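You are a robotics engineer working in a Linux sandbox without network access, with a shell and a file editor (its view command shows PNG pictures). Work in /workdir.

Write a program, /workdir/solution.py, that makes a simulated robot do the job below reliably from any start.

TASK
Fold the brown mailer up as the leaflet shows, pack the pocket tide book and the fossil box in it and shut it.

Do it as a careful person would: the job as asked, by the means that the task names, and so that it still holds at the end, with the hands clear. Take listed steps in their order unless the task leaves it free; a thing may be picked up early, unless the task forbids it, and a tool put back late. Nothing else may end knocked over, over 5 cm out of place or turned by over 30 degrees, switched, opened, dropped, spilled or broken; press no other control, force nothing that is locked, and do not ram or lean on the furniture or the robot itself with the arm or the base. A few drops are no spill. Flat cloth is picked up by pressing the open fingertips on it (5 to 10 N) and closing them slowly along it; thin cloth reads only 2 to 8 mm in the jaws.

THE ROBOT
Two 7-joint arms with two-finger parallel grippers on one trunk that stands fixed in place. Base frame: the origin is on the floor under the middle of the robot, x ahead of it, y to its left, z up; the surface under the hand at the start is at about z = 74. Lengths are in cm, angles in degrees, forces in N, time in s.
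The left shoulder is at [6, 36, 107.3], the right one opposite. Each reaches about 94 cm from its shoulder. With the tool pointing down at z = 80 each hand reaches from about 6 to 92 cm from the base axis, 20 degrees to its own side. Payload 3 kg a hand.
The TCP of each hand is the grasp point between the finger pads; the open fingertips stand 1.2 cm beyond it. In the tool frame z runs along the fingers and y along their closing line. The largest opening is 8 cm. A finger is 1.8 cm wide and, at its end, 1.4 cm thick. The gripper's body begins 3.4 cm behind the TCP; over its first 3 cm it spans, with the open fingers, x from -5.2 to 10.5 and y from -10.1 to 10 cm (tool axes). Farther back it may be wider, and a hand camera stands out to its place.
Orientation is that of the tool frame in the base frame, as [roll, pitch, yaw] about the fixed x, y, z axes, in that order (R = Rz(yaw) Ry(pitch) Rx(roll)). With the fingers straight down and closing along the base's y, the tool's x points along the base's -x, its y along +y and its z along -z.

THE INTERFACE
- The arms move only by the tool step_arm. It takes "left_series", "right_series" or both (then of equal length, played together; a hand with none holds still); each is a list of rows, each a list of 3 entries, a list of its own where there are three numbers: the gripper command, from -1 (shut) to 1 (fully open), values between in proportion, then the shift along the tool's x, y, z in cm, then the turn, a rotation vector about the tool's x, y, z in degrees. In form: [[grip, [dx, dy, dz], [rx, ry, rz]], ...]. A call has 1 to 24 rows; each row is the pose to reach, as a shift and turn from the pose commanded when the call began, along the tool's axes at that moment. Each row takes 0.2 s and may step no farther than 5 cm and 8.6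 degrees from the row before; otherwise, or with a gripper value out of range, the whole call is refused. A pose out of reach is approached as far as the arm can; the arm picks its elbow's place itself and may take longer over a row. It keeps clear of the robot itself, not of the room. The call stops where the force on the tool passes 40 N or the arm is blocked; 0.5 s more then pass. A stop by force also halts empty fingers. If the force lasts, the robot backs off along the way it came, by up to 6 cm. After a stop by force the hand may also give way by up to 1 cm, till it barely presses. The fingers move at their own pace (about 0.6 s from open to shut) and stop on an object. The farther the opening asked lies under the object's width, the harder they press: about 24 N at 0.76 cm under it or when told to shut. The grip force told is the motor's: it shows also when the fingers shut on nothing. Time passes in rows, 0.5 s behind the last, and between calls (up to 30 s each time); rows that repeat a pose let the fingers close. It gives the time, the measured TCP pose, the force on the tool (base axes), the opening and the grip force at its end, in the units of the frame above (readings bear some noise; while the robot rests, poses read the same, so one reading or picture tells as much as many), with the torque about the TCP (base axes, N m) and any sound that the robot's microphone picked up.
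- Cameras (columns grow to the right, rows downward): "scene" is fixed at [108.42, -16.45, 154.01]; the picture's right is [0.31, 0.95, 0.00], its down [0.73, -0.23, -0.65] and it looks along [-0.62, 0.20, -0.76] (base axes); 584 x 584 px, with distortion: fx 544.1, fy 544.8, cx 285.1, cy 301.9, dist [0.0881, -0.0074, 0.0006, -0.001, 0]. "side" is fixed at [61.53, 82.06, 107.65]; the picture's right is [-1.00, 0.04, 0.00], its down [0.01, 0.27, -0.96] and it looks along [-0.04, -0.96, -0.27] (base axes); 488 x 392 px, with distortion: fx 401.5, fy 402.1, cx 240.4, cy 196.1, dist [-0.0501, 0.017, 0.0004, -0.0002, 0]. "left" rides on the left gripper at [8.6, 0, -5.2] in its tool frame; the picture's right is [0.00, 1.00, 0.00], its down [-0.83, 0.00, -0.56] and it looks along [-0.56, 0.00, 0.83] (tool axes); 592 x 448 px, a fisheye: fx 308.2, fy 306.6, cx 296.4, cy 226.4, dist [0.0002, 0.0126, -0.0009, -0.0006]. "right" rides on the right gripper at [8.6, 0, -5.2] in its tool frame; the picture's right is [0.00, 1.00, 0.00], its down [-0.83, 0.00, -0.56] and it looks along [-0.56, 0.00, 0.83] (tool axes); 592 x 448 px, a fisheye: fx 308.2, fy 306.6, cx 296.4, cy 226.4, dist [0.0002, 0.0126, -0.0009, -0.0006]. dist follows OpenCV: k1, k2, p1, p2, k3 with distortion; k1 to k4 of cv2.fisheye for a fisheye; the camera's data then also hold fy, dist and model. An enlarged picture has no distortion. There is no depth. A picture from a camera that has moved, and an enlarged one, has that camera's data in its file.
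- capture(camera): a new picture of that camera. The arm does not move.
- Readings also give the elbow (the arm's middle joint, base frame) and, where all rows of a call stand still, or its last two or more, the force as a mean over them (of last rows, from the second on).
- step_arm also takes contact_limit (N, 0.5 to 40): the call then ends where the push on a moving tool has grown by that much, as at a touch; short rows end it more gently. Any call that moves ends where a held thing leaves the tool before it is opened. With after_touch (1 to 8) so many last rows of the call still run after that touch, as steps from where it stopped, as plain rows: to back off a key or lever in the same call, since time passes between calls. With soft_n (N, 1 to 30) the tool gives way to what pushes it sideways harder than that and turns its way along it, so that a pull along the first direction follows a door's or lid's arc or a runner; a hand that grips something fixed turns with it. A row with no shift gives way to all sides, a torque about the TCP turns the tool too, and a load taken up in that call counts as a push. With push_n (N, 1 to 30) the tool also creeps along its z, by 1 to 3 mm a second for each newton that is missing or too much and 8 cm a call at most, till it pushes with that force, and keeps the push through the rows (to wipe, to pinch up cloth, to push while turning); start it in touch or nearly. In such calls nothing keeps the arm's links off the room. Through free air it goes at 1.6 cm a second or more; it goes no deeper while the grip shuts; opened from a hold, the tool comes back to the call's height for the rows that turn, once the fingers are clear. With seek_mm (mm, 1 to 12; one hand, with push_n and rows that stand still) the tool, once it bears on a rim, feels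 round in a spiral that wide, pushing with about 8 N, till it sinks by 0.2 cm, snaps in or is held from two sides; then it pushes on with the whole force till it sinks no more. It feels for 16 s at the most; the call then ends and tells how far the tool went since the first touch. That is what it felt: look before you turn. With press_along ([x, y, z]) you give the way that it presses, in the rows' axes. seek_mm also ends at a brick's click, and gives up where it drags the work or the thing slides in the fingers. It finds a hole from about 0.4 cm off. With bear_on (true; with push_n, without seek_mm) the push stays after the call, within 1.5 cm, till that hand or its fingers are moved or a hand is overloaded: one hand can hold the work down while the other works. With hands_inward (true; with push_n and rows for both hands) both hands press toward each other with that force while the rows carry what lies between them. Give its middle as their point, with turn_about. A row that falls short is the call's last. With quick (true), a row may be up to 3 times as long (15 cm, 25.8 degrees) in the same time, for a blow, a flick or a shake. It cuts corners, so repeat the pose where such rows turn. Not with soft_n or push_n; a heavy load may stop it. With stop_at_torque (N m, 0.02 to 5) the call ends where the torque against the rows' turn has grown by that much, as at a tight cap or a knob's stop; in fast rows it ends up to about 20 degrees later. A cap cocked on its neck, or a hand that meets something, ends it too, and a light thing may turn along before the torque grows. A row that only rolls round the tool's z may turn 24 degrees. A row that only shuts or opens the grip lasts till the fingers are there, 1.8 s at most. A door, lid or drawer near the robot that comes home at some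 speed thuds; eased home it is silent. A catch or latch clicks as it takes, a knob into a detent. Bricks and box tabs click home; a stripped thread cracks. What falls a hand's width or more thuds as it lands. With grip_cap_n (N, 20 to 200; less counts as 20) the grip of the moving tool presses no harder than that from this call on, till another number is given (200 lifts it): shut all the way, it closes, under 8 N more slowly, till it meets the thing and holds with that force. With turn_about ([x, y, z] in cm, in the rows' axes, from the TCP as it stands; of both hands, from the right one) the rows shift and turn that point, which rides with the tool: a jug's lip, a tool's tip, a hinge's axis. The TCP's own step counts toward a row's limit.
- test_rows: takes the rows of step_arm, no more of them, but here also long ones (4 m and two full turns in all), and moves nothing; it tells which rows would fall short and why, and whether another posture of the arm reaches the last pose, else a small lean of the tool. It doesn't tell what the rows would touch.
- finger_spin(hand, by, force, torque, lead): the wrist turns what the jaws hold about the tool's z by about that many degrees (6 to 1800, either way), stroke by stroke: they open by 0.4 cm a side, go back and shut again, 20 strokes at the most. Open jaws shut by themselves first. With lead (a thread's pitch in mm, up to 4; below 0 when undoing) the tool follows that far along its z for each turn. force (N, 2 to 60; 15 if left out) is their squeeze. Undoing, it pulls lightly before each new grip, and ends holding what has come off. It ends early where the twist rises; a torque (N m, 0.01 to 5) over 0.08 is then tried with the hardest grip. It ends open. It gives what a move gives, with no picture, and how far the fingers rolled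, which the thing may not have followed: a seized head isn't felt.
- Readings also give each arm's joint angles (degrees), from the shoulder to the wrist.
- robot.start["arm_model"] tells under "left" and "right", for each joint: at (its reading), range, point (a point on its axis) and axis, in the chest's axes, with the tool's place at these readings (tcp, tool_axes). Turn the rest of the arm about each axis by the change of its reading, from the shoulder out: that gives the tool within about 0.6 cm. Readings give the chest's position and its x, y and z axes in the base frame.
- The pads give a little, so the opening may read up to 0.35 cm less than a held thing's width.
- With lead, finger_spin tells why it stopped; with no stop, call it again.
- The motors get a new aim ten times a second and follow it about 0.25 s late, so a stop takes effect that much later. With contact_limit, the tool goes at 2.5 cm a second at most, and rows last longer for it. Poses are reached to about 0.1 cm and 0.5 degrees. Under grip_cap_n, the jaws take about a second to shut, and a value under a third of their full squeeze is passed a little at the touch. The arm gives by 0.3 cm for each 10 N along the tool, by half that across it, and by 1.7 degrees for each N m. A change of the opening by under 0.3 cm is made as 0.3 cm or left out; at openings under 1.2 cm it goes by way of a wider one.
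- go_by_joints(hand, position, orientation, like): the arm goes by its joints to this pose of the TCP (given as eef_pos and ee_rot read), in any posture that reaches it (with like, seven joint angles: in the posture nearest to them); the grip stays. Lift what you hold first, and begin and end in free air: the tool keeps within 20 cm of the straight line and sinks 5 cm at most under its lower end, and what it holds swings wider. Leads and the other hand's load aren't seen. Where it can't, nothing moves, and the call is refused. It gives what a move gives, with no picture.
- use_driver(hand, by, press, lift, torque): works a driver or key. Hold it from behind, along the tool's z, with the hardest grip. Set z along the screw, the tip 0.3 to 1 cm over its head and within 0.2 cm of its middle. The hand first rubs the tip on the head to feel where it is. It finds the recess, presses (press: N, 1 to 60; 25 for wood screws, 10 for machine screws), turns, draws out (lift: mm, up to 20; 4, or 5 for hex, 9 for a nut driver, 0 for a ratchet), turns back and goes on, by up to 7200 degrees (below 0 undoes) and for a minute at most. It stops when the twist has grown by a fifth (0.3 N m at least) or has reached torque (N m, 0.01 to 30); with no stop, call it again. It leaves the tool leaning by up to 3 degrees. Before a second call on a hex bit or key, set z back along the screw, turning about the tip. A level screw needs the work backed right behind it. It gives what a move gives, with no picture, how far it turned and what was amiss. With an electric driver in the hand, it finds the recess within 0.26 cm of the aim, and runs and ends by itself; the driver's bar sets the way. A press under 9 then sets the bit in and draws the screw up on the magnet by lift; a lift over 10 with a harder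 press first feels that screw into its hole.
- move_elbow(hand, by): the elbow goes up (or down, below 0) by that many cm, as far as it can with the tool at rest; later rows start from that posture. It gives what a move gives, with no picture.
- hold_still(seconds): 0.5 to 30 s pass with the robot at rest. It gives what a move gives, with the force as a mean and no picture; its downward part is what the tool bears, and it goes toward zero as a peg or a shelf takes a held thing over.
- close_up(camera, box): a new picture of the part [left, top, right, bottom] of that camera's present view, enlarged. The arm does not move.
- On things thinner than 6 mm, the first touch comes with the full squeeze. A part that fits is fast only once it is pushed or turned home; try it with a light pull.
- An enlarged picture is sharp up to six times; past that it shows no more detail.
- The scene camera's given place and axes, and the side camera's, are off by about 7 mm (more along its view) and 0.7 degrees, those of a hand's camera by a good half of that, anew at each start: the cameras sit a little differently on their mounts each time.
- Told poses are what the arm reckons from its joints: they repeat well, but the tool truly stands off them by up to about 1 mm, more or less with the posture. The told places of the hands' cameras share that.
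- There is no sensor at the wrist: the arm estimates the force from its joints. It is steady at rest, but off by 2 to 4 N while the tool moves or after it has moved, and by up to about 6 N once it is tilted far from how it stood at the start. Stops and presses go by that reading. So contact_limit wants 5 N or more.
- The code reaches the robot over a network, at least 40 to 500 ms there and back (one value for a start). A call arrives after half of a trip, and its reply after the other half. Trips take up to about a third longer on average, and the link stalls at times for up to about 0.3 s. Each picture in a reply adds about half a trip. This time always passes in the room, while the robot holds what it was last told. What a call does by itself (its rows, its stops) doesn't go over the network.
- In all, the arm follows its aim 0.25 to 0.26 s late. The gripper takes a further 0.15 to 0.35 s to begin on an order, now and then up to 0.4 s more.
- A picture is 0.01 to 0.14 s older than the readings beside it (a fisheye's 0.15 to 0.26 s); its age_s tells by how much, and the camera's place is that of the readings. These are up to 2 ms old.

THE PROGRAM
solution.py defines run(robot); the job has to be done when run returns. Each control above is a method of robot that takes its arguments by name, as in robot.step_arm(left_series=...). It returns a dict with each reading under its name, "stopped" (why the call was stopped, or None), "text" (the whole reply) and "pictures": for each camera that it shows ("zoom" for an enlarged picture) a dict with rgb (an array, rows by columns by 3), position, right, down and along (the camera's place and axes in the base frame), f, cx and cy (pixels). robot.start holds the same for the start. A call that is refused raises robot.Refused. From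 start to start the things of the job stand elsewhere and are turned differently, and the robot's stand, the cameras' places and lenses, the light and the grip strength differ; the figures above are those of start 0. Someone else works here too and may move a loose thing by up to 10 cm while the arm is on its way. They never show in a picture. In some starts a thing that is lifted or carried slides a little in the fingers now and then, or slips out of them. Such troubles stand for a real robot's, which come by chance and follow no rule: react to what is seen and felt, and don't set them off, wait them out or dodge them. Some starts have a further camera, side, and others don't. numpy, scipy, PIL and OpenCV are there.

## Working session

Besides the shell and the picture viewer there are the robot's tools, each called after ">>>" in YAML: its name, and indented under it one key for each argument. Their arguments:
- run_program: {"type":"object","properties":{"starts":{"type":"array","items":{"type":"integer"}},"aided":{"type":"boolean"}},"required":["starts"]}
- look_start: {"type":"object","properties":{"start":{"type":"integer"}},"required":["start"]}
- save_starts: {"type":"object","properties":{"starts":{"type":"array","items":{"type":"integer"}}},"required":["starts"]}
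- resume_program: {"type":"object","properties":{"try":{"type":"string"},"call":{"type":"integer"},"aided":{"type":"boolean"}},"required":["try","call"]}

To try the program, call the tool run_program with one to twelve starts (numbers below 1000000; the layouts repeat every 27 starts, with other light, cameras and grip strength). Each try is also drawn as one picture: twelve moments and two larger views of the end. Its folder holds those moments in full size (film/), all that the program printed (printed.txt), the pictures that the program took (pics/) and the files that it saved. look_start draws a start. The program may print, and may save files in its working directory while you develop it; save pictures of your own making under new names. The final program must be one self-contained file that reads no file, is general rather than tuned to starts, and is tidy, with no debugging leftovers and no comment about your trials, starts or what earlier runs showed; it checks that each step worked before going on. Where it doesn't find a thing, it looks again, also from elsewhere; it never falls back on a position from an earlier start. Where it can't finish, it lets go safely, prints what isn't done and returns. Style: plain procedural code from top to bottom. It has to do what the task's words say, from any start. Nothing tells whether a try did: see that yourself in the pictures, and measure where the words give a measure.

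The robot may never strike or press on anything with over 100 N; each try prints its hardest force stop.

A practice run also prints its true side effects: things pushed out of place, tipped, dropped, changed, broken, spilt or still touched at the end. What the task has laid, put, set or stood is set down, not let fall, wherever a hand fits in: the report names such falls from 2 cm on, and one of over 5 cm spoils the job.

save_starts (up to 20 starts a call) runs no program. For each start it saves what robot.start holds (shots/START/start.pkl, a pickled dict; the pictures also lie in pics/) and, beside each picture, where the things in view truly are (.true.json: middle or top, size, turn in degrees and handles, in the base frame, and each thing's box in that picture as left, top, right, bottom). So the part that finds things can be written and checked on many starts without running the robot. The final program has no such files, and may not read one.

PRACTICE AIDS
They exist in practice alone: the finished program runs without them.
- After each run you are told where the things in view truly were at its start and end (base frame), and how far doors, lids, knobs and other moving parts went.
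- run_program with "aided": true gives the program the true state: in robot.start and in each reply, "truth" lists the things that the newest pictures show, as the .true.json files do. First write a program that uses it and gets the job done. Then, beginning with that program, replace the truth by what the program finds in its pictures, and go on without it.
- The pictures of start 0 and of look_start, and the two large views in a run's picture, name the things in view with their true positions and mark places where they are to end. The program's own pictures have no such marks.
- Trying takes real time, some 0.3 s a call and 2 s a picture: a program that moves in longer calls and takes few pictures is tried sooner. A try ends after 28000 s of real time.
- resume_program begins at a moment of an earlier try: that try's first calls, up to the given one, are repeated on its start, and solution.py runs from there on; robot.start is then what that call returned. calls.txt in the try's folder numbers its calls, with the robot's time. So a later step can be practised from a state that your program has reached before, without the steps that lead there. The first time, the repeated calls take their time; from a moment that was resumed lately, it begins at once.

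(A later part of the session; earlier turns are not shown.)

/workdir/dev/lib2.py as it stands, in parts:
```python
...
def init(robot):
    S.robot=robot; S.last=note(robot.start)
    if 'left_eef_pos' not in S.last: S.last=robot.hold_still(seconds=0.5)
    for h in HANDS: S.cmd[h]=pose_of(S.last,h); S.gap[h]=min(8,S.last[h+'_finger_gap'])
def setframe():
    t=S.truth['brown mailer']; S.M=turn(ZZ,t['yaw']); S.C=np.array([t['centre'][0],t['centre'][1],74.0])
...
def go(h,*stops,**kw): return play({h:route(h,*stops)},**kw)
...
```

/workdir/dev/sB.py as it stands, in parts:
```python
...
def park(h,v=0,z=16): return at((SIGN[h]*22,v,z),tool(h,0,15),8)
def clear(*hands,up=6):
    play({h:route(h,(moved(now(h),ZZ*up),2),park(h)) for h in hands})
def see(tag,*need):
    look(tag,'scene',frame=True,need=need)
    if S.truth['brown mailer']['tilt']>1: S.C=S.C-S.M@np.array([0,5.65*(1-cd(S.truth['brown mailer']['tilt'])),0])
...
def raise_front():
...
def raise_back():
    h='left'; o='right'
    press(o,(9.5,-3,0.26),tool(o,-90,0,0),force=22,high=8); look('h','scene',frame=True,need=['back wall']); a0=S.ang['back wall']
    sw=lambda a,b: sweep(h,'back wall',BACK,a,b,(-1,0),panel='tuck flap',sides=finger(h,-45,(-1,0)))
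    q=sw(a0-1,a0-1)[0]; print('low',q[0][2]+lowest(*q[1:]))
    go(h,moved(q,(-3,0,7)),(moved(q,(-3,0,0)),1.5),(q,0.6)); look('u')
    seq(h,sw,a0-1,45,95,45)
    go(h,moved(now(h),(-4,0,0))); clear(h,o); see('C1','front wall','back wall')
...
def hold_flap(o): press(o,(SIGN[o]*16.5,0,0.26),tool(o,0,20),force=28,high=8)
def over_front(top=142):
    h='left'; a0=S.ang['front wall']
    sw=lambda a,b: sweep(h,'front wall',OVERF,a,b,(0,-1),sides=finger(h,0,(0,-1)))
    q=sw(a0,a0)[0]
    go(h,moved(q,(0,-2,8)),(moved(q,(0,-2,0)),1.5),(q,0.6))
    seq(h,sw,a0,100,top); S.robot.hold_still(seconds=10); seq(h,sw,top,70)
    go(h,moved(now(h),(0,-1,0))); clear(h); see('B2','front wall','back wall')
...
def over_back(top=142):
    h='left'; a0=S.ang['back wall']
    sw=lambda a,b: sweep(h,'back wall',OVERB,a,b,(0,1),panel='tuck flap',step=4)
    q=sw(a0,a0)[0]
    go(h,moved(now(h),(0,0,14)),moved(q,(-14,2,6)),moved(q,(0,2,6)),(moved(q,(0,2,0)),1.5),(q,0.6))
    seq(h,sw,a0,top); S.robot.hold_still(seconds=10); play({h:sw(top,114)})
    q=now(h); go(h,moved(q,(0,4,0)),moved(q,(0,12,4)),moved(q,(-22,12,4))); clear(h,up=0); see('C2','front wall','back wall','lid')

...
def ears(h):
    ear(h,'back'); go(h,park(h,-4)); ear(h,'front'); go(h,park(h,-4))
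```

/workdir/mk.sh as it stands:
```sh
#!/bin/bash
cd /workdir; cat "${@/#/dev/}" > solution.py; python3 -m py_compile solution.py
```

```bash
cd /workdir && cat rep/sim.py rep/arms.py; cat mont.py; ls runs | tail -5; ls runs/$(ls runs | sort -n | tail -1)
```

```text
"""Rough local stand-in: floating hands + hinged blank, same call interface."""
import numpy as np, mujoco, copy
from scipy.spatial.transform import Rotation as Rot, Slerp
from PIL import Image
import arms
T=0.13
def mesh(name,pts): return f'<mesh name="{name}" vertex="{" ".join(f"{x/100:.5f}" for p in pts for x in p)}"/>'
def slab(poly): return [(x,y,z) for x,y in poly for z in (-T,T)]
def rect(a,b,c,d): return [(a,c),(b,c),(b,d),(a,d)]
PAN={} # name: parent, hinge point, axis, polys
PAN['floor']=(None,(0,0),None,[rect(-7.75,7.75,-5.55,5.55)]+[rect(s*7.75,s*8.67,a,b) for s in(-1,1) for a,b in((-5.55,-4.05),(-1.75,1.75),(4.05,5.55))]+[rect(s*8.35,s*8.67,-5.55,5.55) for s in (-1,1)])
PAN['front wall']=('floor',(0,-5.65),(-1,0,0),[rect(-8.4,-1.05,-11.35,-5.65),rect(1.05,8.4,-11.35,-5.65),rect(-1.05,1.05,-10.3,-5.65)])
PAN['back wall']=('floor',(0,5.65),(1,0,0),[rect(-8.4,8.4,5.65,11.5)])
PAN['lid']=('back wall',(0,11.5),(1,0,0),[rect(-7.6,7.6,11.5,22.35)])
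PAN['tuck flap']=('lid',(0,22.35),(1,0,0),[[(s*x,y) for s in(-1,1) for x,y in((7.1,22.35),(7.1,25.35),(6.82,26.4),(6.05,27.17),(5,27.45))]])
for n,s in(('left',-1),('right',1)):
    ax=(0,-s,0)
    PAN[n+' outer wall']=('floor',(s*8.8,0),ax,[rect(s*8.8,s*14.65,-5.72,5.72)])
    PAN[n+' wall top']=(n+' outer wall',(s*14.65,0),ax,[rect(s*14.65,s*15.35,-5.3,5.3)])
    PAN[n+' inner wall']=(n+' wall top',(s*15.35,0),ax,[[(s*15.35,-5.3),(s*21,-5),(s*21,5),(s*15.35,5.3)]])
    for m,t in(('front',-1),('back',1)):
        PAN[f'{n} {m} ear']=(m+' wall',(s*8.4,0),ax,[[(s*x,t*y) for x,y in((8.4,5.85),(13.5,5.85),(13.5,9.6),(11.1,11),(8.4,11))]])
    PAN[n+' lid wing']=('lid',(s*7.55,0),ax,[[(s*x,y) for x,y in[(7.55,11.7),(8.3,11.75),(9.2,12.2),(10.1,12.9),(10.9,13.7),(11.7,14.8),(12.58,16.2),(12.58,19.8),(7.6,21.55)]]])
LEN={'front wall':16.8,'back wall':16.8,'lid':15.2,'tuck flap':14.2,'outer wall':11.3,'wall top':10.6,'inner wall':10.6,'ear':5.15,'wing':9.85}
def length(n): return [v for k,v in LEN.items() if n.endswith(k)][0]
def build(x,y,yaw,mu_card=0.45,mu_side=0.6,lo=-90,items=()):
    A=[];  k=[0]
    def body(n):
        par,c,ax,polys=PAN[n]; pc=PAN[par][1] if par else None
        if par: s=f'<body name="{n}" pos="{(c[0]-pc[0])/100} {(c[1]-pc[1])/100} 0"><joint name="{n}" axis="{ax[0]} {ax[1]} {ax[2]}" range="{lo} 180" damping="0.002" armature="2e-5" stiffness="1"/>'
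        else: s=f'<body name="floor" pos="{x/100} {y/100} {(74+T)/100}" euler="0 0 {yaw}"><freejoint name="floor"/>'
        for p in polys:
            k[0]+=1; A.append(mesh(f'm{k[0]}',slab([(a-c[0],b-c[1]) for a,b in p])))
            sh=0.85+0.15*((len(n)*7)%5)/4
            s+=f'<geom type="mesh" mesh="m{k[0]}" density="180" friction="{mu_card}" rgba="{.75*sh} {.55*sh} {.3*sh} 1"/>'
        return s+''.join(body(m) for m in PAN if PAN[m][0]==n)+'</body>'
    W=body('floor'); ACT=''; EQ=''
    for s,nm in((1,'p'),(-1,'n')):
        A.append(mesh('f'+nm,[(a*0.9,s*b,1.2) for a in(-1,1) for b in(0.02,1.4)]+[(a*1.05,s*b,z) for a in(-1,1) for b in(0.02,2.6) for z in(-2.1,-3.4)]))
    A.append(mesh('body',[(a*1.5,b*10.1,-3.4) for a in(-1,1) for b in(-1,1)]+[(a*3.1,b*10.2,z) for a in(-1,1) for b in(-1,1) for z in(-6,-10.3)]))
    for h in('left','right'):
        C='contype="2" conaffinity="1"' if h=='left' else 'contype="4" conaffinity="3"'
        W+=f'<body name="t_{h}" mocap="true"><site name="t_{h}"/></body><body name="{h}" gravcomp="1"><joint name="{h}" type="free"/><site name="{h}"/><inertial pos="0 0 0" mass="1.5" diaginertia=".01 .01 .01"/>'
        col='.85 .85 .9 1' if h=='left' else '.9 .85 .85 1'
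        W+=f'<geom name="{h}_body" type="mesh" mesh="body" {C} rgba="{col}" friction="0.4"/><geom name="{h}_block" type="box" pos="-.041 0 -.085" size=".011 .03 .022" {C} rgba="{col}" friction="0.4"/><geom name="{h}_cam" type="box" pos=".065 0 -.055" size=".04 .02 .02" {C} rgba=".2 .2 .25 1" friction="0.4"/>'
        W+=f'<geom name="{h}_wrist" type="cylinder" pos="0 0 -.18" size=".05 .078" {C} rgba="{col}" friction="0.4"/>'
        for s,nm in((1,'p'),(-1,'n')):
            W+=f'<body name="{h}{nm}" gravcomp="1"><joint name="{h}{nm}" type="slide" axis="0 {s} 0" range="0 .04" armature="0.3" damping="60"/><inertial pos="0 0 0" mass=".05" diaginertia="1e-5 1e-5 1e-5"/><geom name="{h}_f{nm}" type="mesh" mesh="f{nm}" {C} friction="{mu_side}" rgba=".5 .6 .7 1"/><geom name="{h}_pad{nm}" type="box" pos="0 {s*.001} .003" size=".0088 .001 .009" {C} friction="1.0" rgba=".1 .1 .1 1"/><geom name="{h}_tip{nm}" type="box" pos="0 {s*.007} .0111" size=".008 .006 .001" {C} friction="0.7" rgba=".1 .1 .1 1"/></body>'
            ACT+=f'<position name="{h}{nm}" joint="{h}{nm}" kp="6300" forcerange="-24 24"/>'
        W+='</body>'
        EQ+=f'<joint joint1="{h}p" joint2="{h}n" solref="0.003 1" solimp=".99 .999 .001"/>'
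        for i in range(6):
            g=[0]*6; g[i]=1
            ACT+=f'<position site="{h}" refsite="t_{h}" gear="{" ".join(map(str,g))}" kp="{2800 if i<3 else 34}" kv="{120 if i<3 else 1.0}"/>'
    for nm,p,sz,yw in items:
        W+=f'<body name="{nm}" pos="{p[0]/100} {p[1]/100} {p[2]/100}" euler="0 0 {yw}"><freejoint/><geom type="box" size="{sz[0]/200} {sz[1]/200} {sz[2]/200}" mass="0.05" friction="0.5" rgba=".1 .5 .5 1"/></body>'
    return f'''<mujoco><option timestep="0.001" integrator="implicitfast" cone="elliptic" impratio="10"/>
    <default><geom solref="0.003 1" solimp="0.99 0.999 0.001"/><joint solreflimit="0.003 1"/></default><asset>{"".join(A)}</asset>
    <worldbody><geom name="desk" type="plane" pos="0 0 0.74" size="2 2 .1" friction="0.45" contype="1" conaffinity="7" rgba=".2 .4 .3 1"/>{W}</worldbody><equality>{EQ}</equality><actuator>{ACT}</actuator></mujoco>'''
DOWN=np.diag([-1.,1,-1])
class Refused(Exception): pass
class Robot:
    Refused=Refused
    def __init__(s,x=49.6,y=3.9,yaw=-98,ratio=0.61,My=1.8,**kw):
        s.m=mujoco.MjModel.from_xml_string(build(x,y,yaw,**kw)); s.d=mujoco.MjData(s.m); m,d=s.m,s.d
        s.names=[n for n in PAN if n!='floor']; s.j=np.array([m.joint(n).id for n in s.names]); s.q=m.jnt_qposadr[s.j]
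        s.My=np.array([length(n) for n in s.names])*My/100; s.ratio=ratio
        s.rest=np.zeros(len(s.j)); s.width=np.full(len(s.j),12.); s.latched=set()
        s.cmd={'left':(np.array([56.57,20.75,98.88]),DOWN),'right':(np.array([57.79,-16.18,103.24]),DOWN)}; s.g={'left':1.,'right':1.}; s.gap={'left':8.,'right':8.}
        for h in s.cmd: s.place(h,*s.cmd[h])
        s.arm={h:arms.Arm(h) for h in s.cmd}; s.bad={}; s.peak=0; s.crease(); mujoco.mj_forward(m,d); s.start=s.reply(None); s.start['truth']=s.truth(); s.frames=[]; s.film=0; s.tf=0
    def place(s,h,p,R):
        m,d=s.m,s.d; a=m.joint(h).qposadr[0]; d.qpos[a:a+3]=p/100; d.qpos[a+3:a+7]=np.roll(Rot.from_matrix(R).as_quat(),1); s.cmd[h]=(p,R); s.aim(h,p,Rot.from_matrix(R).as_quat())
        for n in'pn': d.qpos[m.joint(h+n).qposadr[0]]=s.gap[h]/200; d.ctrl[m.actuator(h+n).id]=s.gap[h]/200
    def aim(s,h,p,q):
        i=s.m.body('t_'+h).mocapid[0]; s.d.mocap_pos[i]=p/100; s.d.mocap_quat[i]=(q[3],q[0],q[1],q[2])
    def crease(s):
        th=np.degrees(s.d.qpos[s.q]); e=th-s.rest; over=np.abs(e)-s.width; k=over>0
        s.rest[k]+=(np.sign(e)*over*s.ratio)[k]; s.width[k]+=(over*(1-s.ratio))[k]
        s.m.qpos_spring[s.q]=np.radians(s.rest); s.m.jnt_stiffness[s.j]=s.My/np.radians(s.width)
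        for n in('left','right'):
            i=[s.names.index(n+x) for x in(' outer wall',' wall top',' inner wall')]
            if n not in s.latched and abs(th[i[0]]-90)<5 and th[i].sum()>267: s.latched.add(n); s.sound=n+' click'
            if n in s.latched: s.m.qpos_spring[s.q[i]]=np.pi/2; s.m.jnt_stiffness[s.j[i]]=5
    def preset(s,**a):
        for n,v in a.items():
            i=s.names.index(n.replace('_',' ')); s.d.qpos[s.q[i]]=np.radians(v); s.rest[i]=v; s.width[i]=12+abs(v)*(1-s.ratio)/s.ratio
        s.crease(); mujoco.mj_forward(s.m,s.d)
    def pose(s,h):
        b=s.d.body(h); return b.xpos*100,b.xmat.reshape(3,3).copy()
    def force(s,h): return 28*(s.pose(h)[0]-s.d.body('t_'+h).xpos*100)
    def tick(s,n=10):
        for h in s.cmd:
            want=(s.g[h]+1)*4 if s.g[h]>-0.999 else -0.8
            s.gap[h]+=np.clip(want-s.gap[h],-0.013*n,0.013*n)
            for k in'pn': s.d.ctrl[s.m.actuator(h+k).id]=s.gap[h]/200
        mujoco.mj_step(s.m,s.d,n); s.crease()
        if s.film and s.d.time>=s.tf: s.tf=s.d.time+s.film; s.frames.append(s.d.qpos.copy())
    def watch(s):
        f=np.zeros(6)
        for i in range(s.d.ncon):
            c=s.d.contact[i]; a,b=[s.m.geom(g).name or s.m.body(s.m.geom_bodyid[g]).name for g in c.geom]
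            if any(x.endswith(('_body','_block','_cam','_wrist')) for x in(a,b)) or (a.startswith('left_') and b.startswith('right_')):
                mujoco.mj_contactForce(s.m,s.d,i,f); s.bad[a+'~'+b]=max(s.bad.get(a+'~'+b,0),f[0])
    def near(s):
        m,d=s.m,s.d; nm=lambda g: m.geom(g).name or m.body(m.geom_bodyid[g]).name
        if not hasattr(s,'pairs'):
            H=[g for g in range(m.ngeom) if nm(g).endswith(('_body','_block','_cam','_wrist'))]; C=[g for g in range(m.ngeom) if m.geom_contype[g]==1]
            s.pairs=np.array([(a,b) for a in H for b in C]+[(a,b) for a in H for b in H if nm(a)[0]=='l' and nm(b)[0]=='r'])
        P=s.pairs; k=(np.linalg.norm(d.geom_xpos[P[:,0]]-d.geom_xpos[P[:,1]],axis=1)<m.geom_rbound[P].sum(1)+0.01)|(P[:,1]==0)
        for a,b in P[k]:
            x=mujoco.mj_geomDistance(m,d,a,b,0.02,None)*100; key='near '+nm(a)+'~'+nm(b)
            if 0<x<0.6: s.bad[key]=min(s.bad.get(key,9),x)
    def step_arm(s,left_series=None,right_series=None,contact_limit=None,**kw):
        ser={h:v for h,v in(('left',left_series),('right',right_series)) if v}; n=len(next(iter(ser.values()))); assert n<=24
        tr={}; s.sound=None
        for h,v in ser.items():
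            p,R=s.cmd[h]; P=np.array([p]+[p+R@np.array(r[1]) for r in v]); Q=Rot.from_matrix([R]+[R@Rot.from_rotvec(r[2],degrees=True).as_matrix() for r in v])
            if np.linalg.norm(np.diff(P,axis=0),axis=1).max()>5.001 or np.degrees((Q[:-1].inv()*Q[1:]).magnitude()).max()>8.61: raise Refused('row too long')
            t=np.clip(np.arange(1,n*20+51)/20,0,n); ts=np.convolve(np.r_[np.zeros(24),t],np.ones(25)/25,'valid').clip(0,n)
            tr[h]=(np.stack([np.interp(ts,np.arange(n+1),P[:,k]) for k in range(3)],1),Slerp(np.arange(n+1),Q)(ts).as_quat(),[r[0] for r in v])
        clear=99; err={}
        for i in range(n):
            for h,(P,Q,g) in tr.items():
                k=i*20+31 if i<n-1 else -1; e=s.arm[h].ik(P[k],Rot.from_quat(Q[k]).as_matrix(),pull=0.03)
                if e[0]>0.2 or e[1]>1: s.bad['reach '+h]=max(e[0],e[1])
            clear=min(clear,arms.gapbetween(s.arm['left'],s.arm['right']))
        if clear<2: s.bad['arms']=clear
        stop=None; f0={h:s.force(h) for h in ser}
        for i in range(n*20+50):
            if not stop:
                for h,(P,Q,g) in tr.items():
                    s.aim(h,P[i],Q[i]); last=i
                    if i>=25: s.g[h]=g[min(n-1,(i-25)//20)]
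            s.tick()
            if i%15==0: s.near()
            if i%5==0:
                s.watch(); F=max(np.linalg.norm(s.force(h)) for h in s.cmd); s.peak=max(s.peak,F)
                if F>60: stop='force'
                if contact_limit and max(np.linalg.norm(s.force(h)-f0[h]) for h in ser)>contact_limit+4: stop='contact'
                if stop and i>last+40: break
        for h,(P,Q,g) in tr.items(): s.cmd[h]=(P[last],Rot.from_quat(Q[last]).as_matrix())
        return s.reply(stop)
    def hold_still(s,seconds):
        for i in range(int(min(seconds,1)*100)): s.tick()
        return s.reply(None)
    def reply(s,stop):
        r={'stopped':stop,'clock':round(s.d.time,2),'pictures':{}}; t=[stop] if stop else []
        if s.bad: t.append('HIT '+', '.join(f'{k} {v:.1f}' for k,v in s.bad.items())); s.bad={}
        if getattr(s,'sound',None): t.append(s.sound)
        r['text']='\n'.join(t) or 'clock'
        for h in s.cmd:
            p,R=s.pose(h); r[h+'_eef_pos']=p.round(2).tolist(); r[h+'_ee_rot']=Rot.from_matrix(R).as_euler('xyz',degrees=True).tolist(); r[h+'_wrist_force']=s.force(h).tolist()
            r[h+'_finger_gap']=round(sum(s.d.joint(h+k).qpos[0] for k in'pn')*100,2)
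        return r
    def truth(s):
        b=s.d.body('floor'); R=b.xmat.reshape(3,3)
        return [dict(name='brown mailer',centre=(b.xpos*100).round(2).tolist(),yaw=round(np.degrees(np.arctan2(R[1,0],R[0,0])),1),tilt=round(np.degrees(np.arccos(min(1,R[2,2])))))]+[dict(name='brown mailer '+n,now=round(np.degrees(s.d.qpos[q]),1)) for n,q in zip(s.names,s.q)]
    def render(s,az=215,el=30,size=400,half=22,centre=(0,2,6),dist=90):
        m,d=s.m,s.d; b=d.body('floor'); R=b.xmat.reshape(3,3); M=Rot.from_euler('z',np.arctan2(R[1,0],R[0,0])).as_matrix(); c=b.xpos+M@np.array(centre)/100
        e=M@np.array([np.cos(np.radians(az))*np.cos(np.radians(el)),np.sin(np.radians(az))*np.cos(np.radians(el)),np.sin(np.radians(el))])
        o=c+e*dist/100; rt=np.cross(-e,[0,0,1]); rt/=np.linalg.norm(rt); dn=np.cross(-e,rt); a=np.linspace(-1,1,size)*half/dist
        from scipy.spatial import ConvexHull
        if not hasattr(s,'hulls'):
            s.hulls={}
            for g in range(1,m.ngeom):
                z=m.geom_size[g]
                if m.geom_type[g]==7: k=m.geom_dataid[g]; v=m.mesh_vert[m.mesh_vertadr[k]:][:m.mesh_vertnum[k]].astype(float)
                elif m.geom_type[g]==6: v=np.array([[i,j,k] for i in(-1,1) for j in(-1,1) for k in(-1,1)])*z
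                else: v=np.array([[z[0]*np.cos(t),z[0]*np.sin(t),k*z[1]] for t in np.arange(12)*np.pi/6 for k in(-1,1)])
                H=ConvexHull(v); s.hulls[g]=(v,H.simplices,H.equations[:,:3])
        f=dist/half*size/2; L=M@np.array([.35,-.5,.79]); Z=np.zeros((size,size)); im=np.zeros((size,size,3))+[.2,.36,.28]; bid=np.zeros((size,size),int)
        for g,(v,tri,N) in s.hulls.items():
            Rg=d.geom_xmat[g].reshape(3,3); P=v@Rg.T+d.geom_xpos[g]-o; w=1/(P@-e); X=P@rt*w*f+size/2; Y=P@dn*w*f+size/2; N=N@Rg.T
            if w.min()<0: continue
            for t,n in zip(tri,N):
                if n@P[t[0]]>=0: continue
                x,y=X[t],Y[t]; x0,x1,y0,y1=max(0,int(x.min())),min(size,int(x.max())+2),max(0,int(y.min())),min(size,int(y.max())+2)
                det=(y[1]-y[2])*(x[0]-x[2])+(x[2]-x[1])*(y[0]-y[2])
                if x0>=x1 or y0>=y1 or abs(det)<1e-6: continue
                xx=np.arange(x0,x1)[None]-x[2]; yy=np.arange(y0,y1)[:,None]-y[2]
                l0=((y[1]-y[2])*xx+(x[2]-x[1])*yy)/det; l1=((y[2]-y[0])*xx+(x[0]-x[2])*yy)/det; l2=1-l0-l1
                zz=l0*w[t[0]]+l1*w[t[1]]+l2*w[t[2]]; k=(l0>=0)&(l1>=0)&(l2>=0)&(zz>Z[y0:y1,x0:x1])
                Z[y0:y1,x0:x1][k]=zz[k]; im[y0:y1,x0:x1][k]=m.geom_rgba[g,:3]*np.clip(.62+.38*n@L,.25,1); bid[y0:y1,x0:x1][k]=m.geom_bodyid[g]
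        im[(bid!=np.roll(bid,1,0))|(bid!=np.roll(bid,1,1))]*=0.4
        return (im*255).astype(np.uint8)
    def capture(s,camera): 
        r=s.reply(None); r['truth']=s.truth(); r['pictures']={camera:{'rgb':s.render(**getattr(s,'view',{})) if getattr(s,'draw',1) else np.zeros((8,8,3),np.uint8)}}; return r
import numpy as np, pickle
from scipy.spatial.transform import Rotation as Rot
ST=pickle.load(open('/workdir/shots/0/start.pkl','rb')); AM=ST['arm_model']; CP=np.array(ST['chest position'])
def rv(a,t):
    K=np.array([[0,-a[2],a[1]],[a[2],0,-a[0]],[-a[1],a[0],0]]); return np.eye(3)+np.sin(t)*K+(1-np.cos(t))*K@K
class Arm:
    def __init__(s,h):
        m=AM[h]; s.q0=np.radians(m['at']); s.P=np.array(m['point'])+CP; s.A=np.array(m['axis']); s.A/=np.linalg.norm(s.A,axis=1)[:,None]
        s.tcp=np.array(m['tcp'])+CP; s.R=Rot.from_matrix(np.array(m['tool_axes']).T).as_matrix(); s.lim=np.radians(m['range']); s.q=s.q0.copy()
    def fk(s,q):
        R=np.eye(3); t=np.zeros(3); F=[]
        for i in range(7):
            Q=rv(s.A[i],q[i]-s.q0[i]); t=t+R@(s.P[i]-Q@s.P[i]); R=R@Q; F.append((R,t))
        return F
    def ik(s,p,Rt,n=12,pull=0.0):
        q=s.q.copy()
        for k in range(n):
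            F=s.fk(q); R,t=F[-1]; x=R@s.tcp+t; e=np.r_[(p-x)/100,0.3*Rot.from_matrix(Rt@(R@s.R).T).as_rotvec()]
            if k and np.abs(e).max()<2e-4: break
            J=np.array([np.r_[np.cross(R@s.A[i],x-R@s.P[i]-t)/100,0.3*R@s.A[i]] for i,(R,t) in enumerate(F)]).T
            Ji=J.T@np.linalg.inv(J@J.T+1e-4*np.eye(6)); d=Ji@e+(pull*(np.eye(7)-Ji@J)@(s.q0-q) if k==0 else 0)
            q=np.clip(q+d*min(1,0.3/np.abs(d).max().clip(1e-9)),s.lim[:,0],s.lim[:,1])
        s.q=q; return np.linalg.norm(e[:3])*100,np.degrees(np.linalg.norm(e[3:])/0.3)
    def balls(s,q=None):
        F=s.fk(s.q if q is None else q); W=s.P[4]; a5,a6=s.A[4],s.A[5]; T=lambda *p: s.tcp+s.R@np.array(p,float)
        C=[('l4',3,s.P[3]-5*s.A[3],s.P[3]+5*s.A[3],6),('l5',4,W-21*a5,W-33*a5,5.5),('plate',4,W-5*a6-20*a5,W-9*a6,4),('l6',5,W-4*a6,W+1*a6,4.5),('l67',5,T(0,0,-15),T(0,0,-25),4.5),
           ('l7',6,T(0,0,-13),T(0,0,-14),4.4),('hand',6,T(0,-7.5,-7),T(0,7.5,-7),3.2),('block',6,T(-3,0,-8.5),T(-3,0,-11),2.4),('cam',6,T(4,0,-5.5),T(8.6,0,-5.5),2)]
        B=[];N=[]
        for n,i,a,b,r in C:
            for u in np.linspace(0,1,int(np.linalg.norm(b-a)/2)+2): B.append(np.r_[F[i][0]@(a+(b-a)*u)+F[i][1],r]); N.append(n)
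        return np.array(B),np.array(N)
def clearance(L,R,skip=('hand','block','cam')):
    (A,a),(B,b)=L.balls(),R.balls(); D=np.linalg.norm(A[:,None,:3]-B[None,:,:3],axis=2)-A[:,None,3]-B[None,:,3]
    D[np.isin(a,skip)[:,None]&np.isin(b,skip)[None]]=99
    i,j=np.unravel_index(D.argmin(),D.shape); return D[i,j],a[i],b[j]

U=np.linspace(0,1,12)[:,None]
def blobs(a):
    F=a.fk(a.q); W=F[4][0]@a.P[4]+F[4][1]; a5=F[4][0]@a.A[4]; a6=F[4][0]@a.A[5]; J=F[6][0]@(a.tcp-20.5*a.R[:,2])+F[6][1]; Fl=F[6][0]@(a.tcp-9.7*a.R[:,2])+F[6][1]
    C=[(W-33*a5,W-0.5*a5+7.8*a6,3.9),(W-7*a6,J,3.85),(J,J,6.7),(Fl,Fl,3.5)]
    return np.concatenate([p*(1-U)+q*U for p,q,r in C]),np.repeat([c[2] for c in C],12)
def gapbetween(L,R):
    (A,r),(B,_)=blobs(L),blobs(R); return (np.linalg.norm(A[:,None]-B[None],axis=2)-r[:,None]-r[None]).min()
import sys,glob,os
from PIL import Image, ImageDraw
d=sorted(glob.glob('/workdir/runs/*'),key=lambda p:int(os.path.basename(p).split('_')[0]))
a=sys.argv[1:]
run=d[-1]
if a and a[0].startswith('r='):
    k=a.pop(0)[2:]; run=[p for p in d if os.path.basename(p).startswith(k)][-1]
sz=400
if a and a[0].startswith('s='): sz=int(a.pop(0)[2:])
fs=sorted(glob.glob(run+'/p[0-9]*.png'))
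if a: fs=[f for f in fs if int(os.path.basename(f)[1:].split('_')[0]) in [int(x) for x in a]]
n=len(fs); c=min(n,max(1,1600//sz)); 
if n==4 and c==3: c=2
r=(n+c-1)//c
W=Image.new('RGB',(c*sz,r*sz))
for i,f in enumerate(fs):
    im=Image.open(f); k=sz/max(im.size); im=im.resize((int(im.width*k),int(im.height*k)),Image.LANCZOS)
    ImageDraw.Draw(im).text((3,3),os.path.basename(f)[:-4],fill=(255,255,0)); W.paste(im,((i%c)*sz,(i//c)*sz))
W.save('/workdir/tmp/m.png')
027_start0
028_start0
029_start0
030_start0
031_start0
calls.txt
film
film.png
log.txt
p00_w.png
p01_f.png
p02_w.png
p03_w.png
p04_a60.png
p05_a100.png
p06_a125.png
p07_a140.png
p08_a150.png
p09_a70.png
p10_B1.png
p11_B1.png
p12_B1.png
p13_h.png
p14_h.png
p15_u.png
p16_a45.png
p17_a95.png
p18_a45.png
p19_C1.png
p20_C1.png
p21_C1.png
p22_a106.png
p23_a114.png
p24_a128.png
p25_a138.png
p26_a148.png
p27_a114.png
p28_C2.png
p29_C2.png
p30_C2.png
pics
printed.txt
solution.py
```

View /workdir/start0/pics/000_scene.png

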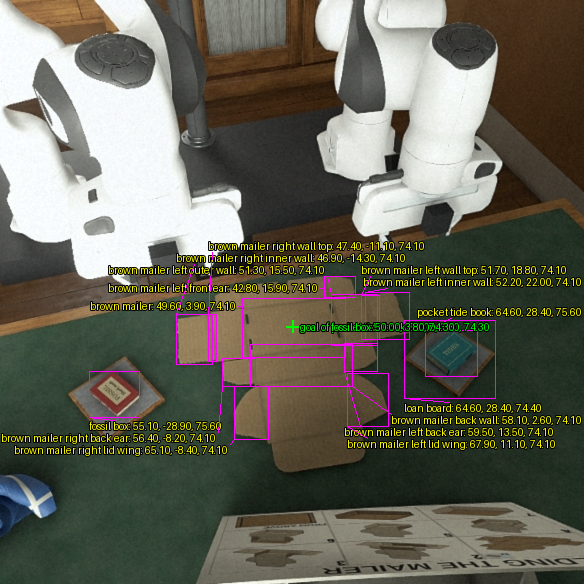

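```bash
cd /workdir && python3 - <<'E'
s=open('rep/sim.py').read()
s=s.replace('pos="-.041 0 -.085" size=".011 .03 .022"','pos="-.041 0 -.0655" size=".011 .018 .0195"')
s=s.replace('''<geom name="{h}_cam" type="box" pos=".065 0 -.055" size=".04 .02 .02" {C} rgba=".2 .2 .25 1" friction="0.4"/>''','''<geom name="{h}_cam" type="box" pos=".087 0 -.054" euler="0 -34 0" size=".0135 .0135 .0135" {C} rgba=".2 .2 .25 1" friction="0.4"/><geom name="{h}_arm_cam" type="box" pos=".058 0 -.075" euler="0 -35 0" size=".035 .008 .005" {C} rgba=".2 .2 .25 1" friction="0.4"/>''')
open('rep/sim.py','w').write(s)
E
cat > dev/t.py <<'E'
def run(robot):
    init(robot); setframe(); hold_flap('right'); go('left',park('left',-4)); ears('left')
E
./mk.sh lib2.py sB.py t.py; python3 rep/go.py "pre=dict(front_wall=84,back_wall=84)" "view=dict(az=200,el=30)"
```

```text
press t=7 | r lag[-0.01 -0.01  0.98] F[-0. -0. 28.] g8.0
  !! HIT near left_block~left lid wing 0.2, near left_body~left lid wing 0.5
a45 t=15 | l lag[-0.12  0.03  0.01] F[-4.  1.  0.] g4.47 | r lag[ 0.01 -0.    0.98] F[ 0. -0. 28.] g8.0
  [0 a45] M[ 0.02 -0.07  0.23] y-97.8 t1 b=90 f=84 LbE=37
  !! HIT near left_body~left lid wing 0.6
a90 t=18 | l lag[-0.1  -0.    0.01] F[-3. -0.  0.] g3.21 | r lag[ 0.02 -0.    0.98] F[ 1. -0. 28.] g8.0
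  [1 a90] M[ 0.04 -0.05  0.18] y-97.8 t0 b=85 f=84 LbE=87
  !! HIT near left_block~left lid wing 0.0, near left_block~lid 0.0, left_block~lid 0.8
a135 t=20 | l lag[-0.11 -0.01  0.02] F[-3. -0.  0.] g3.05 | r lag[0.03 0.   0.98] F[ 1. -0. 28.] g8.0
  [2 a135] M[ 0.05 -0.04  0.2 ] y-97.9 t0 b=84 f=84 LbE=133
  !! HIT left_block~lid 0.0, near left_block~lid 0.0
a175 t=22 | l lag[-0.04 -0.06  0.01] F[-1. -2.  0.] g3.02 | r lag[0.03 0.   0.98] F[ 1.  0. 28.] g8.0
  [3 a175] M[0.05 0.01 0.13] y-98.0 t0 b=71 f=84 LbE=165
  !! HIT left_block~lid 0.0, near left_block~lid 0.0
a80 t=26 | l lag[ 0.  0. -0.] F[-0. -0. -0.] g3.28 | r lag[ 0.01 -0.    0.98] F[ 0.  0. 28.] g8.0
  [4 a80] M[0.04 0.05 0.13] y-98.1 t0 b=84 f=84 LbE=94
  [5 back ear] M[0.04 0.05 0.13] y-98.1 t0 b=84 f=84 LbE=94 ?
a45 t=39 | l lag[-0.07 -0.04 -0.  ] F[-2. -1. -0.] g2.04 | r lag[0.01 0.01 0.98] F[ 0.  0. 28.] g8.0
  [6 a45] M[0.   0.06 0.27] y-98.4 t1 b=84 f=89 LbE=94 LfE=40
a90 t=41 | l lag[-0.07 -0.06 -0.  ] F[-2. -2. -0.] g2.03 | r lag[0.01 0.01 0.98] F[ 0.  0. 28.] g8.0
  [7 a90] M[0.01 0.13 0.53] y-98.6 t2 b=84 f=90 LbE=94 LfE=88
a135 t=43 | l lag[-0.1   0.02  0.  ] F[-3.  0. -0.] g2.05 | r lag[0.02 0.01 0.98] F[ 1.  0. 28.] g8.0
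  [8 a135] M[0.03 0.19 0.47] y-98.7 t2 b=84 f=82 LbE=94 LfE=135
a175 t=45 | l lag[-0.04  0.06  0.01] F[-1.  2.  0.] g2.02 | r lag[0.03 0.   0.98] F[ 1.  0. 28.] g8.0
  [9 a175] M[0.04 0.1  0.13] y-98.4 t0 b=84 f=75 LbE=94 LfE=171
a80 t=49 | l lag[ 0.  0. -0.] F[-0. -0. -0.] g2.0 | r lag[ 0.02 -0.    0.98] F[ 1. -0. 28.] g8.0
  [10 a80] M[0.03 0.06 0.13] y-98.3 t0 b=84 f=84 LbE=94 LfE=97
  [11 front ear] M[0.03 0.06 0.13] y-98.3 t0 b=84 f=84 LbE=94 LfE=97 ?

sim 53s real 13s peak 28N
```

View /workdir/tmp/m.png

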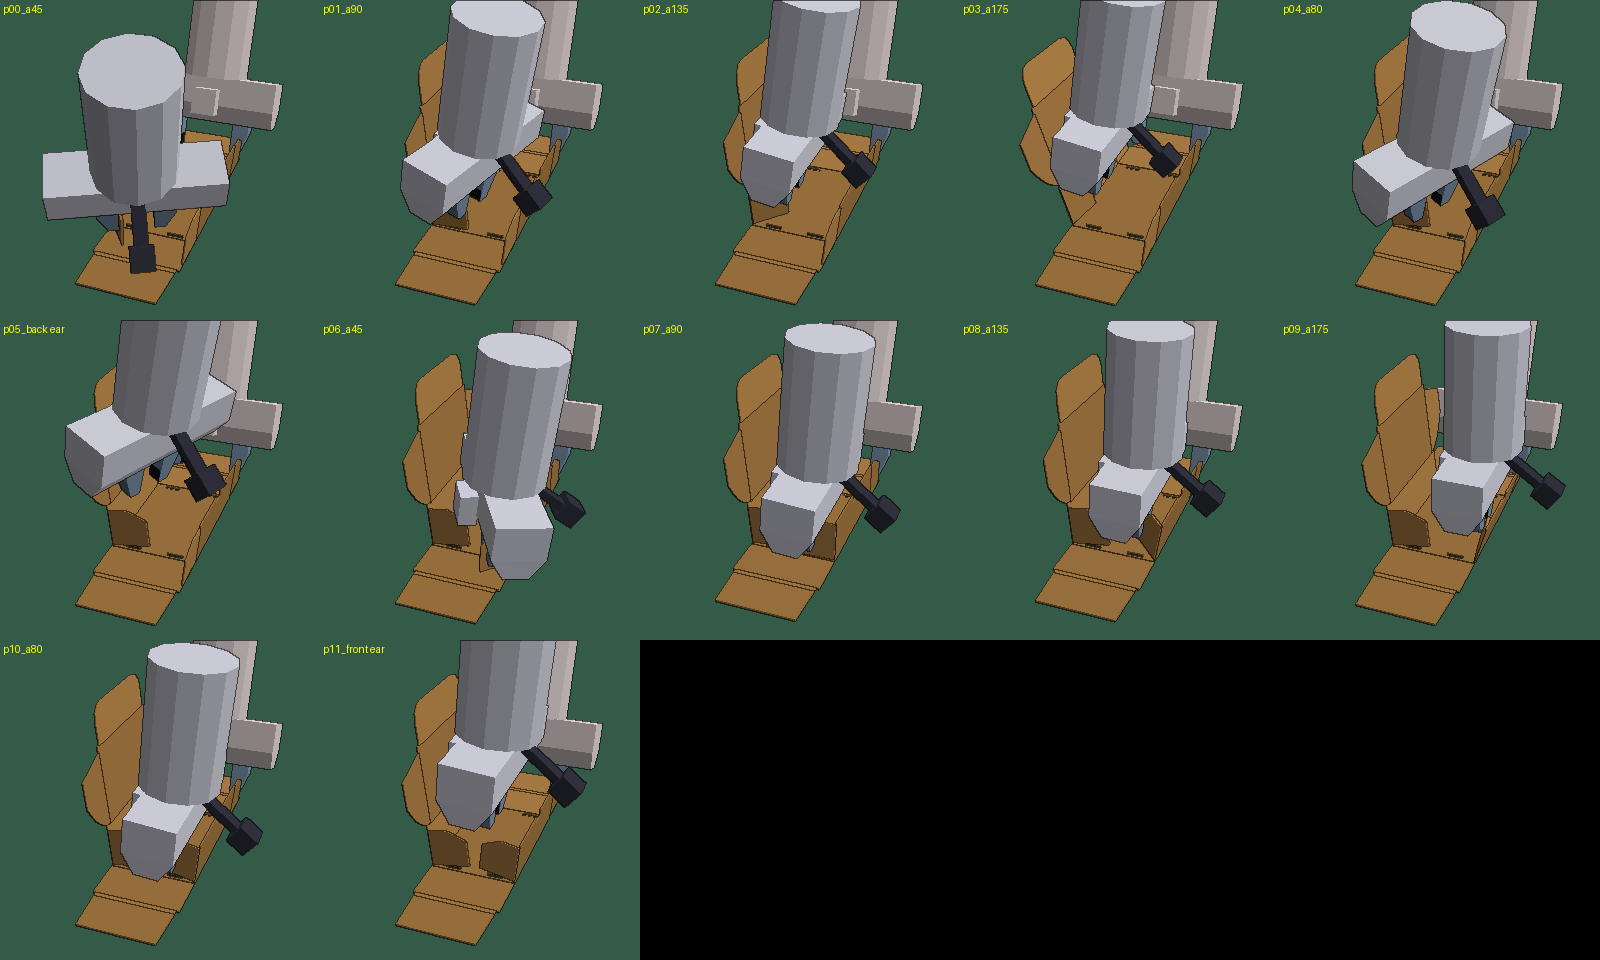

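```bash
cd /workdir && cat > dev/t.py <<'E'
def run(robot):
    init(robot); setframe(); raise_front(); raise_back(); hold_flap('right'); over_front(); over_back(); go('left',park('left',-4)); ears('left')
    clear('right'); see('x','front wall','back wall'); hold_flap('left'); ears('right'); clear('left'); see('D','front wall','back wall')
E
./mk.sh lib2.py sB.py t.py
```

```text
(no output)
```

>>> run_program:
  starts: [0]
  aided: true

```text
start 0: the program ran to its end; ended at 281 s after 131 calls; force stops 0; side effects: none; picture: runs/032_start0/film.png
truly, at the start (base frame, cm): brown mailer middle [49.6, 3.9, 74.1], turned -98.0 degrees; pocket tide book middle [64.6, 28.4, 75.6], turned 113.0 degrees; brown mailer inside top [50.0, 3.8, 74.3], turned -98.0 degrees; fossil box middle [55.1, -28.9, 75.6], turned -147.0 degrees; brown mailer left inner wall middle [52.2, 22.0, 74.1], turned to 0.0 degrees (shut 90.0, open 0.0); brown mailer left wall top middle [51.7, 18.8, 74.1], turned to 0.0 degrees (shut 90.0, open 0.0); brown mailer left outer wall middle [51.3, 15.5, 74.1], turned to -0.0 degrees (shut 90.0, open 0.0); brown mailer left back ear middle [59.5, 13.5, 74.1], turned to 0.0 degrees (shut 90.0, open 0.0); loan board middle [64.6, 28.4, 74.4], turned 29.0 degrees; brown mailer left front ear middle [42.8, 15.9, 74.1], turned to -0.0 degrees (shut 90.0, open 0.0); brown mailer left lid wing middle [67.9, 11.1, 74.1], turned to 0.0 degrees (shut 90.0, open 0.0); brown mailer right back ear middle [56.4, -8.2, 74.1], turned to 0.0 degrees (shut 90.0, open 0.0); brown mailer back wall middle [58.1, 2.6, 74.1], turned to -0.0 degrees (shut 90.0, open 0.0); brown mailer right lid wing middle [65.1, -8.4, 74.1], turned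 to 0.0 degrees (shut 90.0, open 0.0); brown mailer right inner wall middle [46.9, -14.3, 74.1], turned to 0.0 degrees (shut 90.0, open 0.0); brown mailer right wall top middle [47.4, -11.1, 74.1], turned to 0.0 degrees (shut 90.0, open 0.0)
truly, at the end (base frame, cm): brown mailer middle [50.4, 4.0, 74.2], turned -100.0 degrees; pocket tide book middle [64.6, 28.4, 75.6], turned 113.0 degrees; brown mailer inside top [50.8, 3.9, 74.3], turned -100.0 degrees; fossil box middle [55.1, -28.9, 75.6], turned -147.0 degrees; brown mailer left inner wall middle [53.6, 22.0, 74.1], turned to 0.4 degrees (shut 90.0, open 0.0); brown mailer right inner wall middle [47.2, -14.1, 74.2], turned to 0.4 degrees (shut 90.0, open 0.0); brown mailer left lid wing middle [63.1, 11.7, 84.2], turned to 0.0 degrees (shut 90.0, open 0.0); brown mailer left wall top middle [53.0, 18.8, 74.2], turned to -0.4 degrees (shut 90.0, open 0.0); brown mailer right wall top middle [47.7, -10.9, 74.2], turned to -0.4 degrees (shut 90.0, open 0.0); brown mailer right front ear middle [44.7, -3.6, 77.7], turned to 91.7 degrees (shut 90.0, open 0.0); brown mailer left back ear middle [56.6, 11.5, 77.8], turned to 89.9 degrees (shut 90.0, open 0.0); loan board middle [64.6, 28.4, 74.4], turned 29.0 degrees; brown mailer left front ear middle [47.6, 13.0, 77.7], turned to 91.8 degrees (shut 90.0, open 0.0); brown mailer left outer wall middle [52.4, 15.6, 74.2], turned to 0.0 degrees (shut 90.0, open 0.0); brown mailer right outer wall middle [48.3, -7.7, 74.2], turned to 0.1 degrees (shut 90.0, open 0.0); brown mailer right lid wing middle [59.6, -7.7, 84.2], turned to 0.0 degrees (shut 90.0, open 0.0)
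truly, parts that move: brown mailer left inner wall turns from 90 (shut) to 0 (open) degrees: 0 at the start, 0 to 0.5 on the way, 0.4 at the end; brown mailer left wall top turns from 90 (shut) to 0 (open) degrees: 0 at the start, -0.4 to 0 on the way, -0.4 at the end; brown mailer left outer wall turns from 90 (shut) to 0 (open) degrees: -0 at the start, -0 to 3.5 on the way, 0 at the end; brown mailer left back ear turns from 90 (shut) to 0 (open) degrees: 0 at the start, -5 to 166.5 on the way, 89.9 at the end; brown mailer left front ear turns from 90 (shut) to 0 (open) degrees: -0 at the start, -4.6 to 170.4 on the way, 91.8 at the end; brown mailer left lid wing turns from 90 (shut) to 0 (open) degrees: 0 at the start, 0 to 0 on the way, 0 at the end; brown mailer right back ear turns from 90 (shut) to 0 (open) degrees: 0 at the start, -5 to 170.5 on the way, 92.3 at the end; brown mailer back wall turns from 90 (shut) to 0 (open) degrees: -0 at the start, -0 to 138 on the way, 61.3 at the end
```

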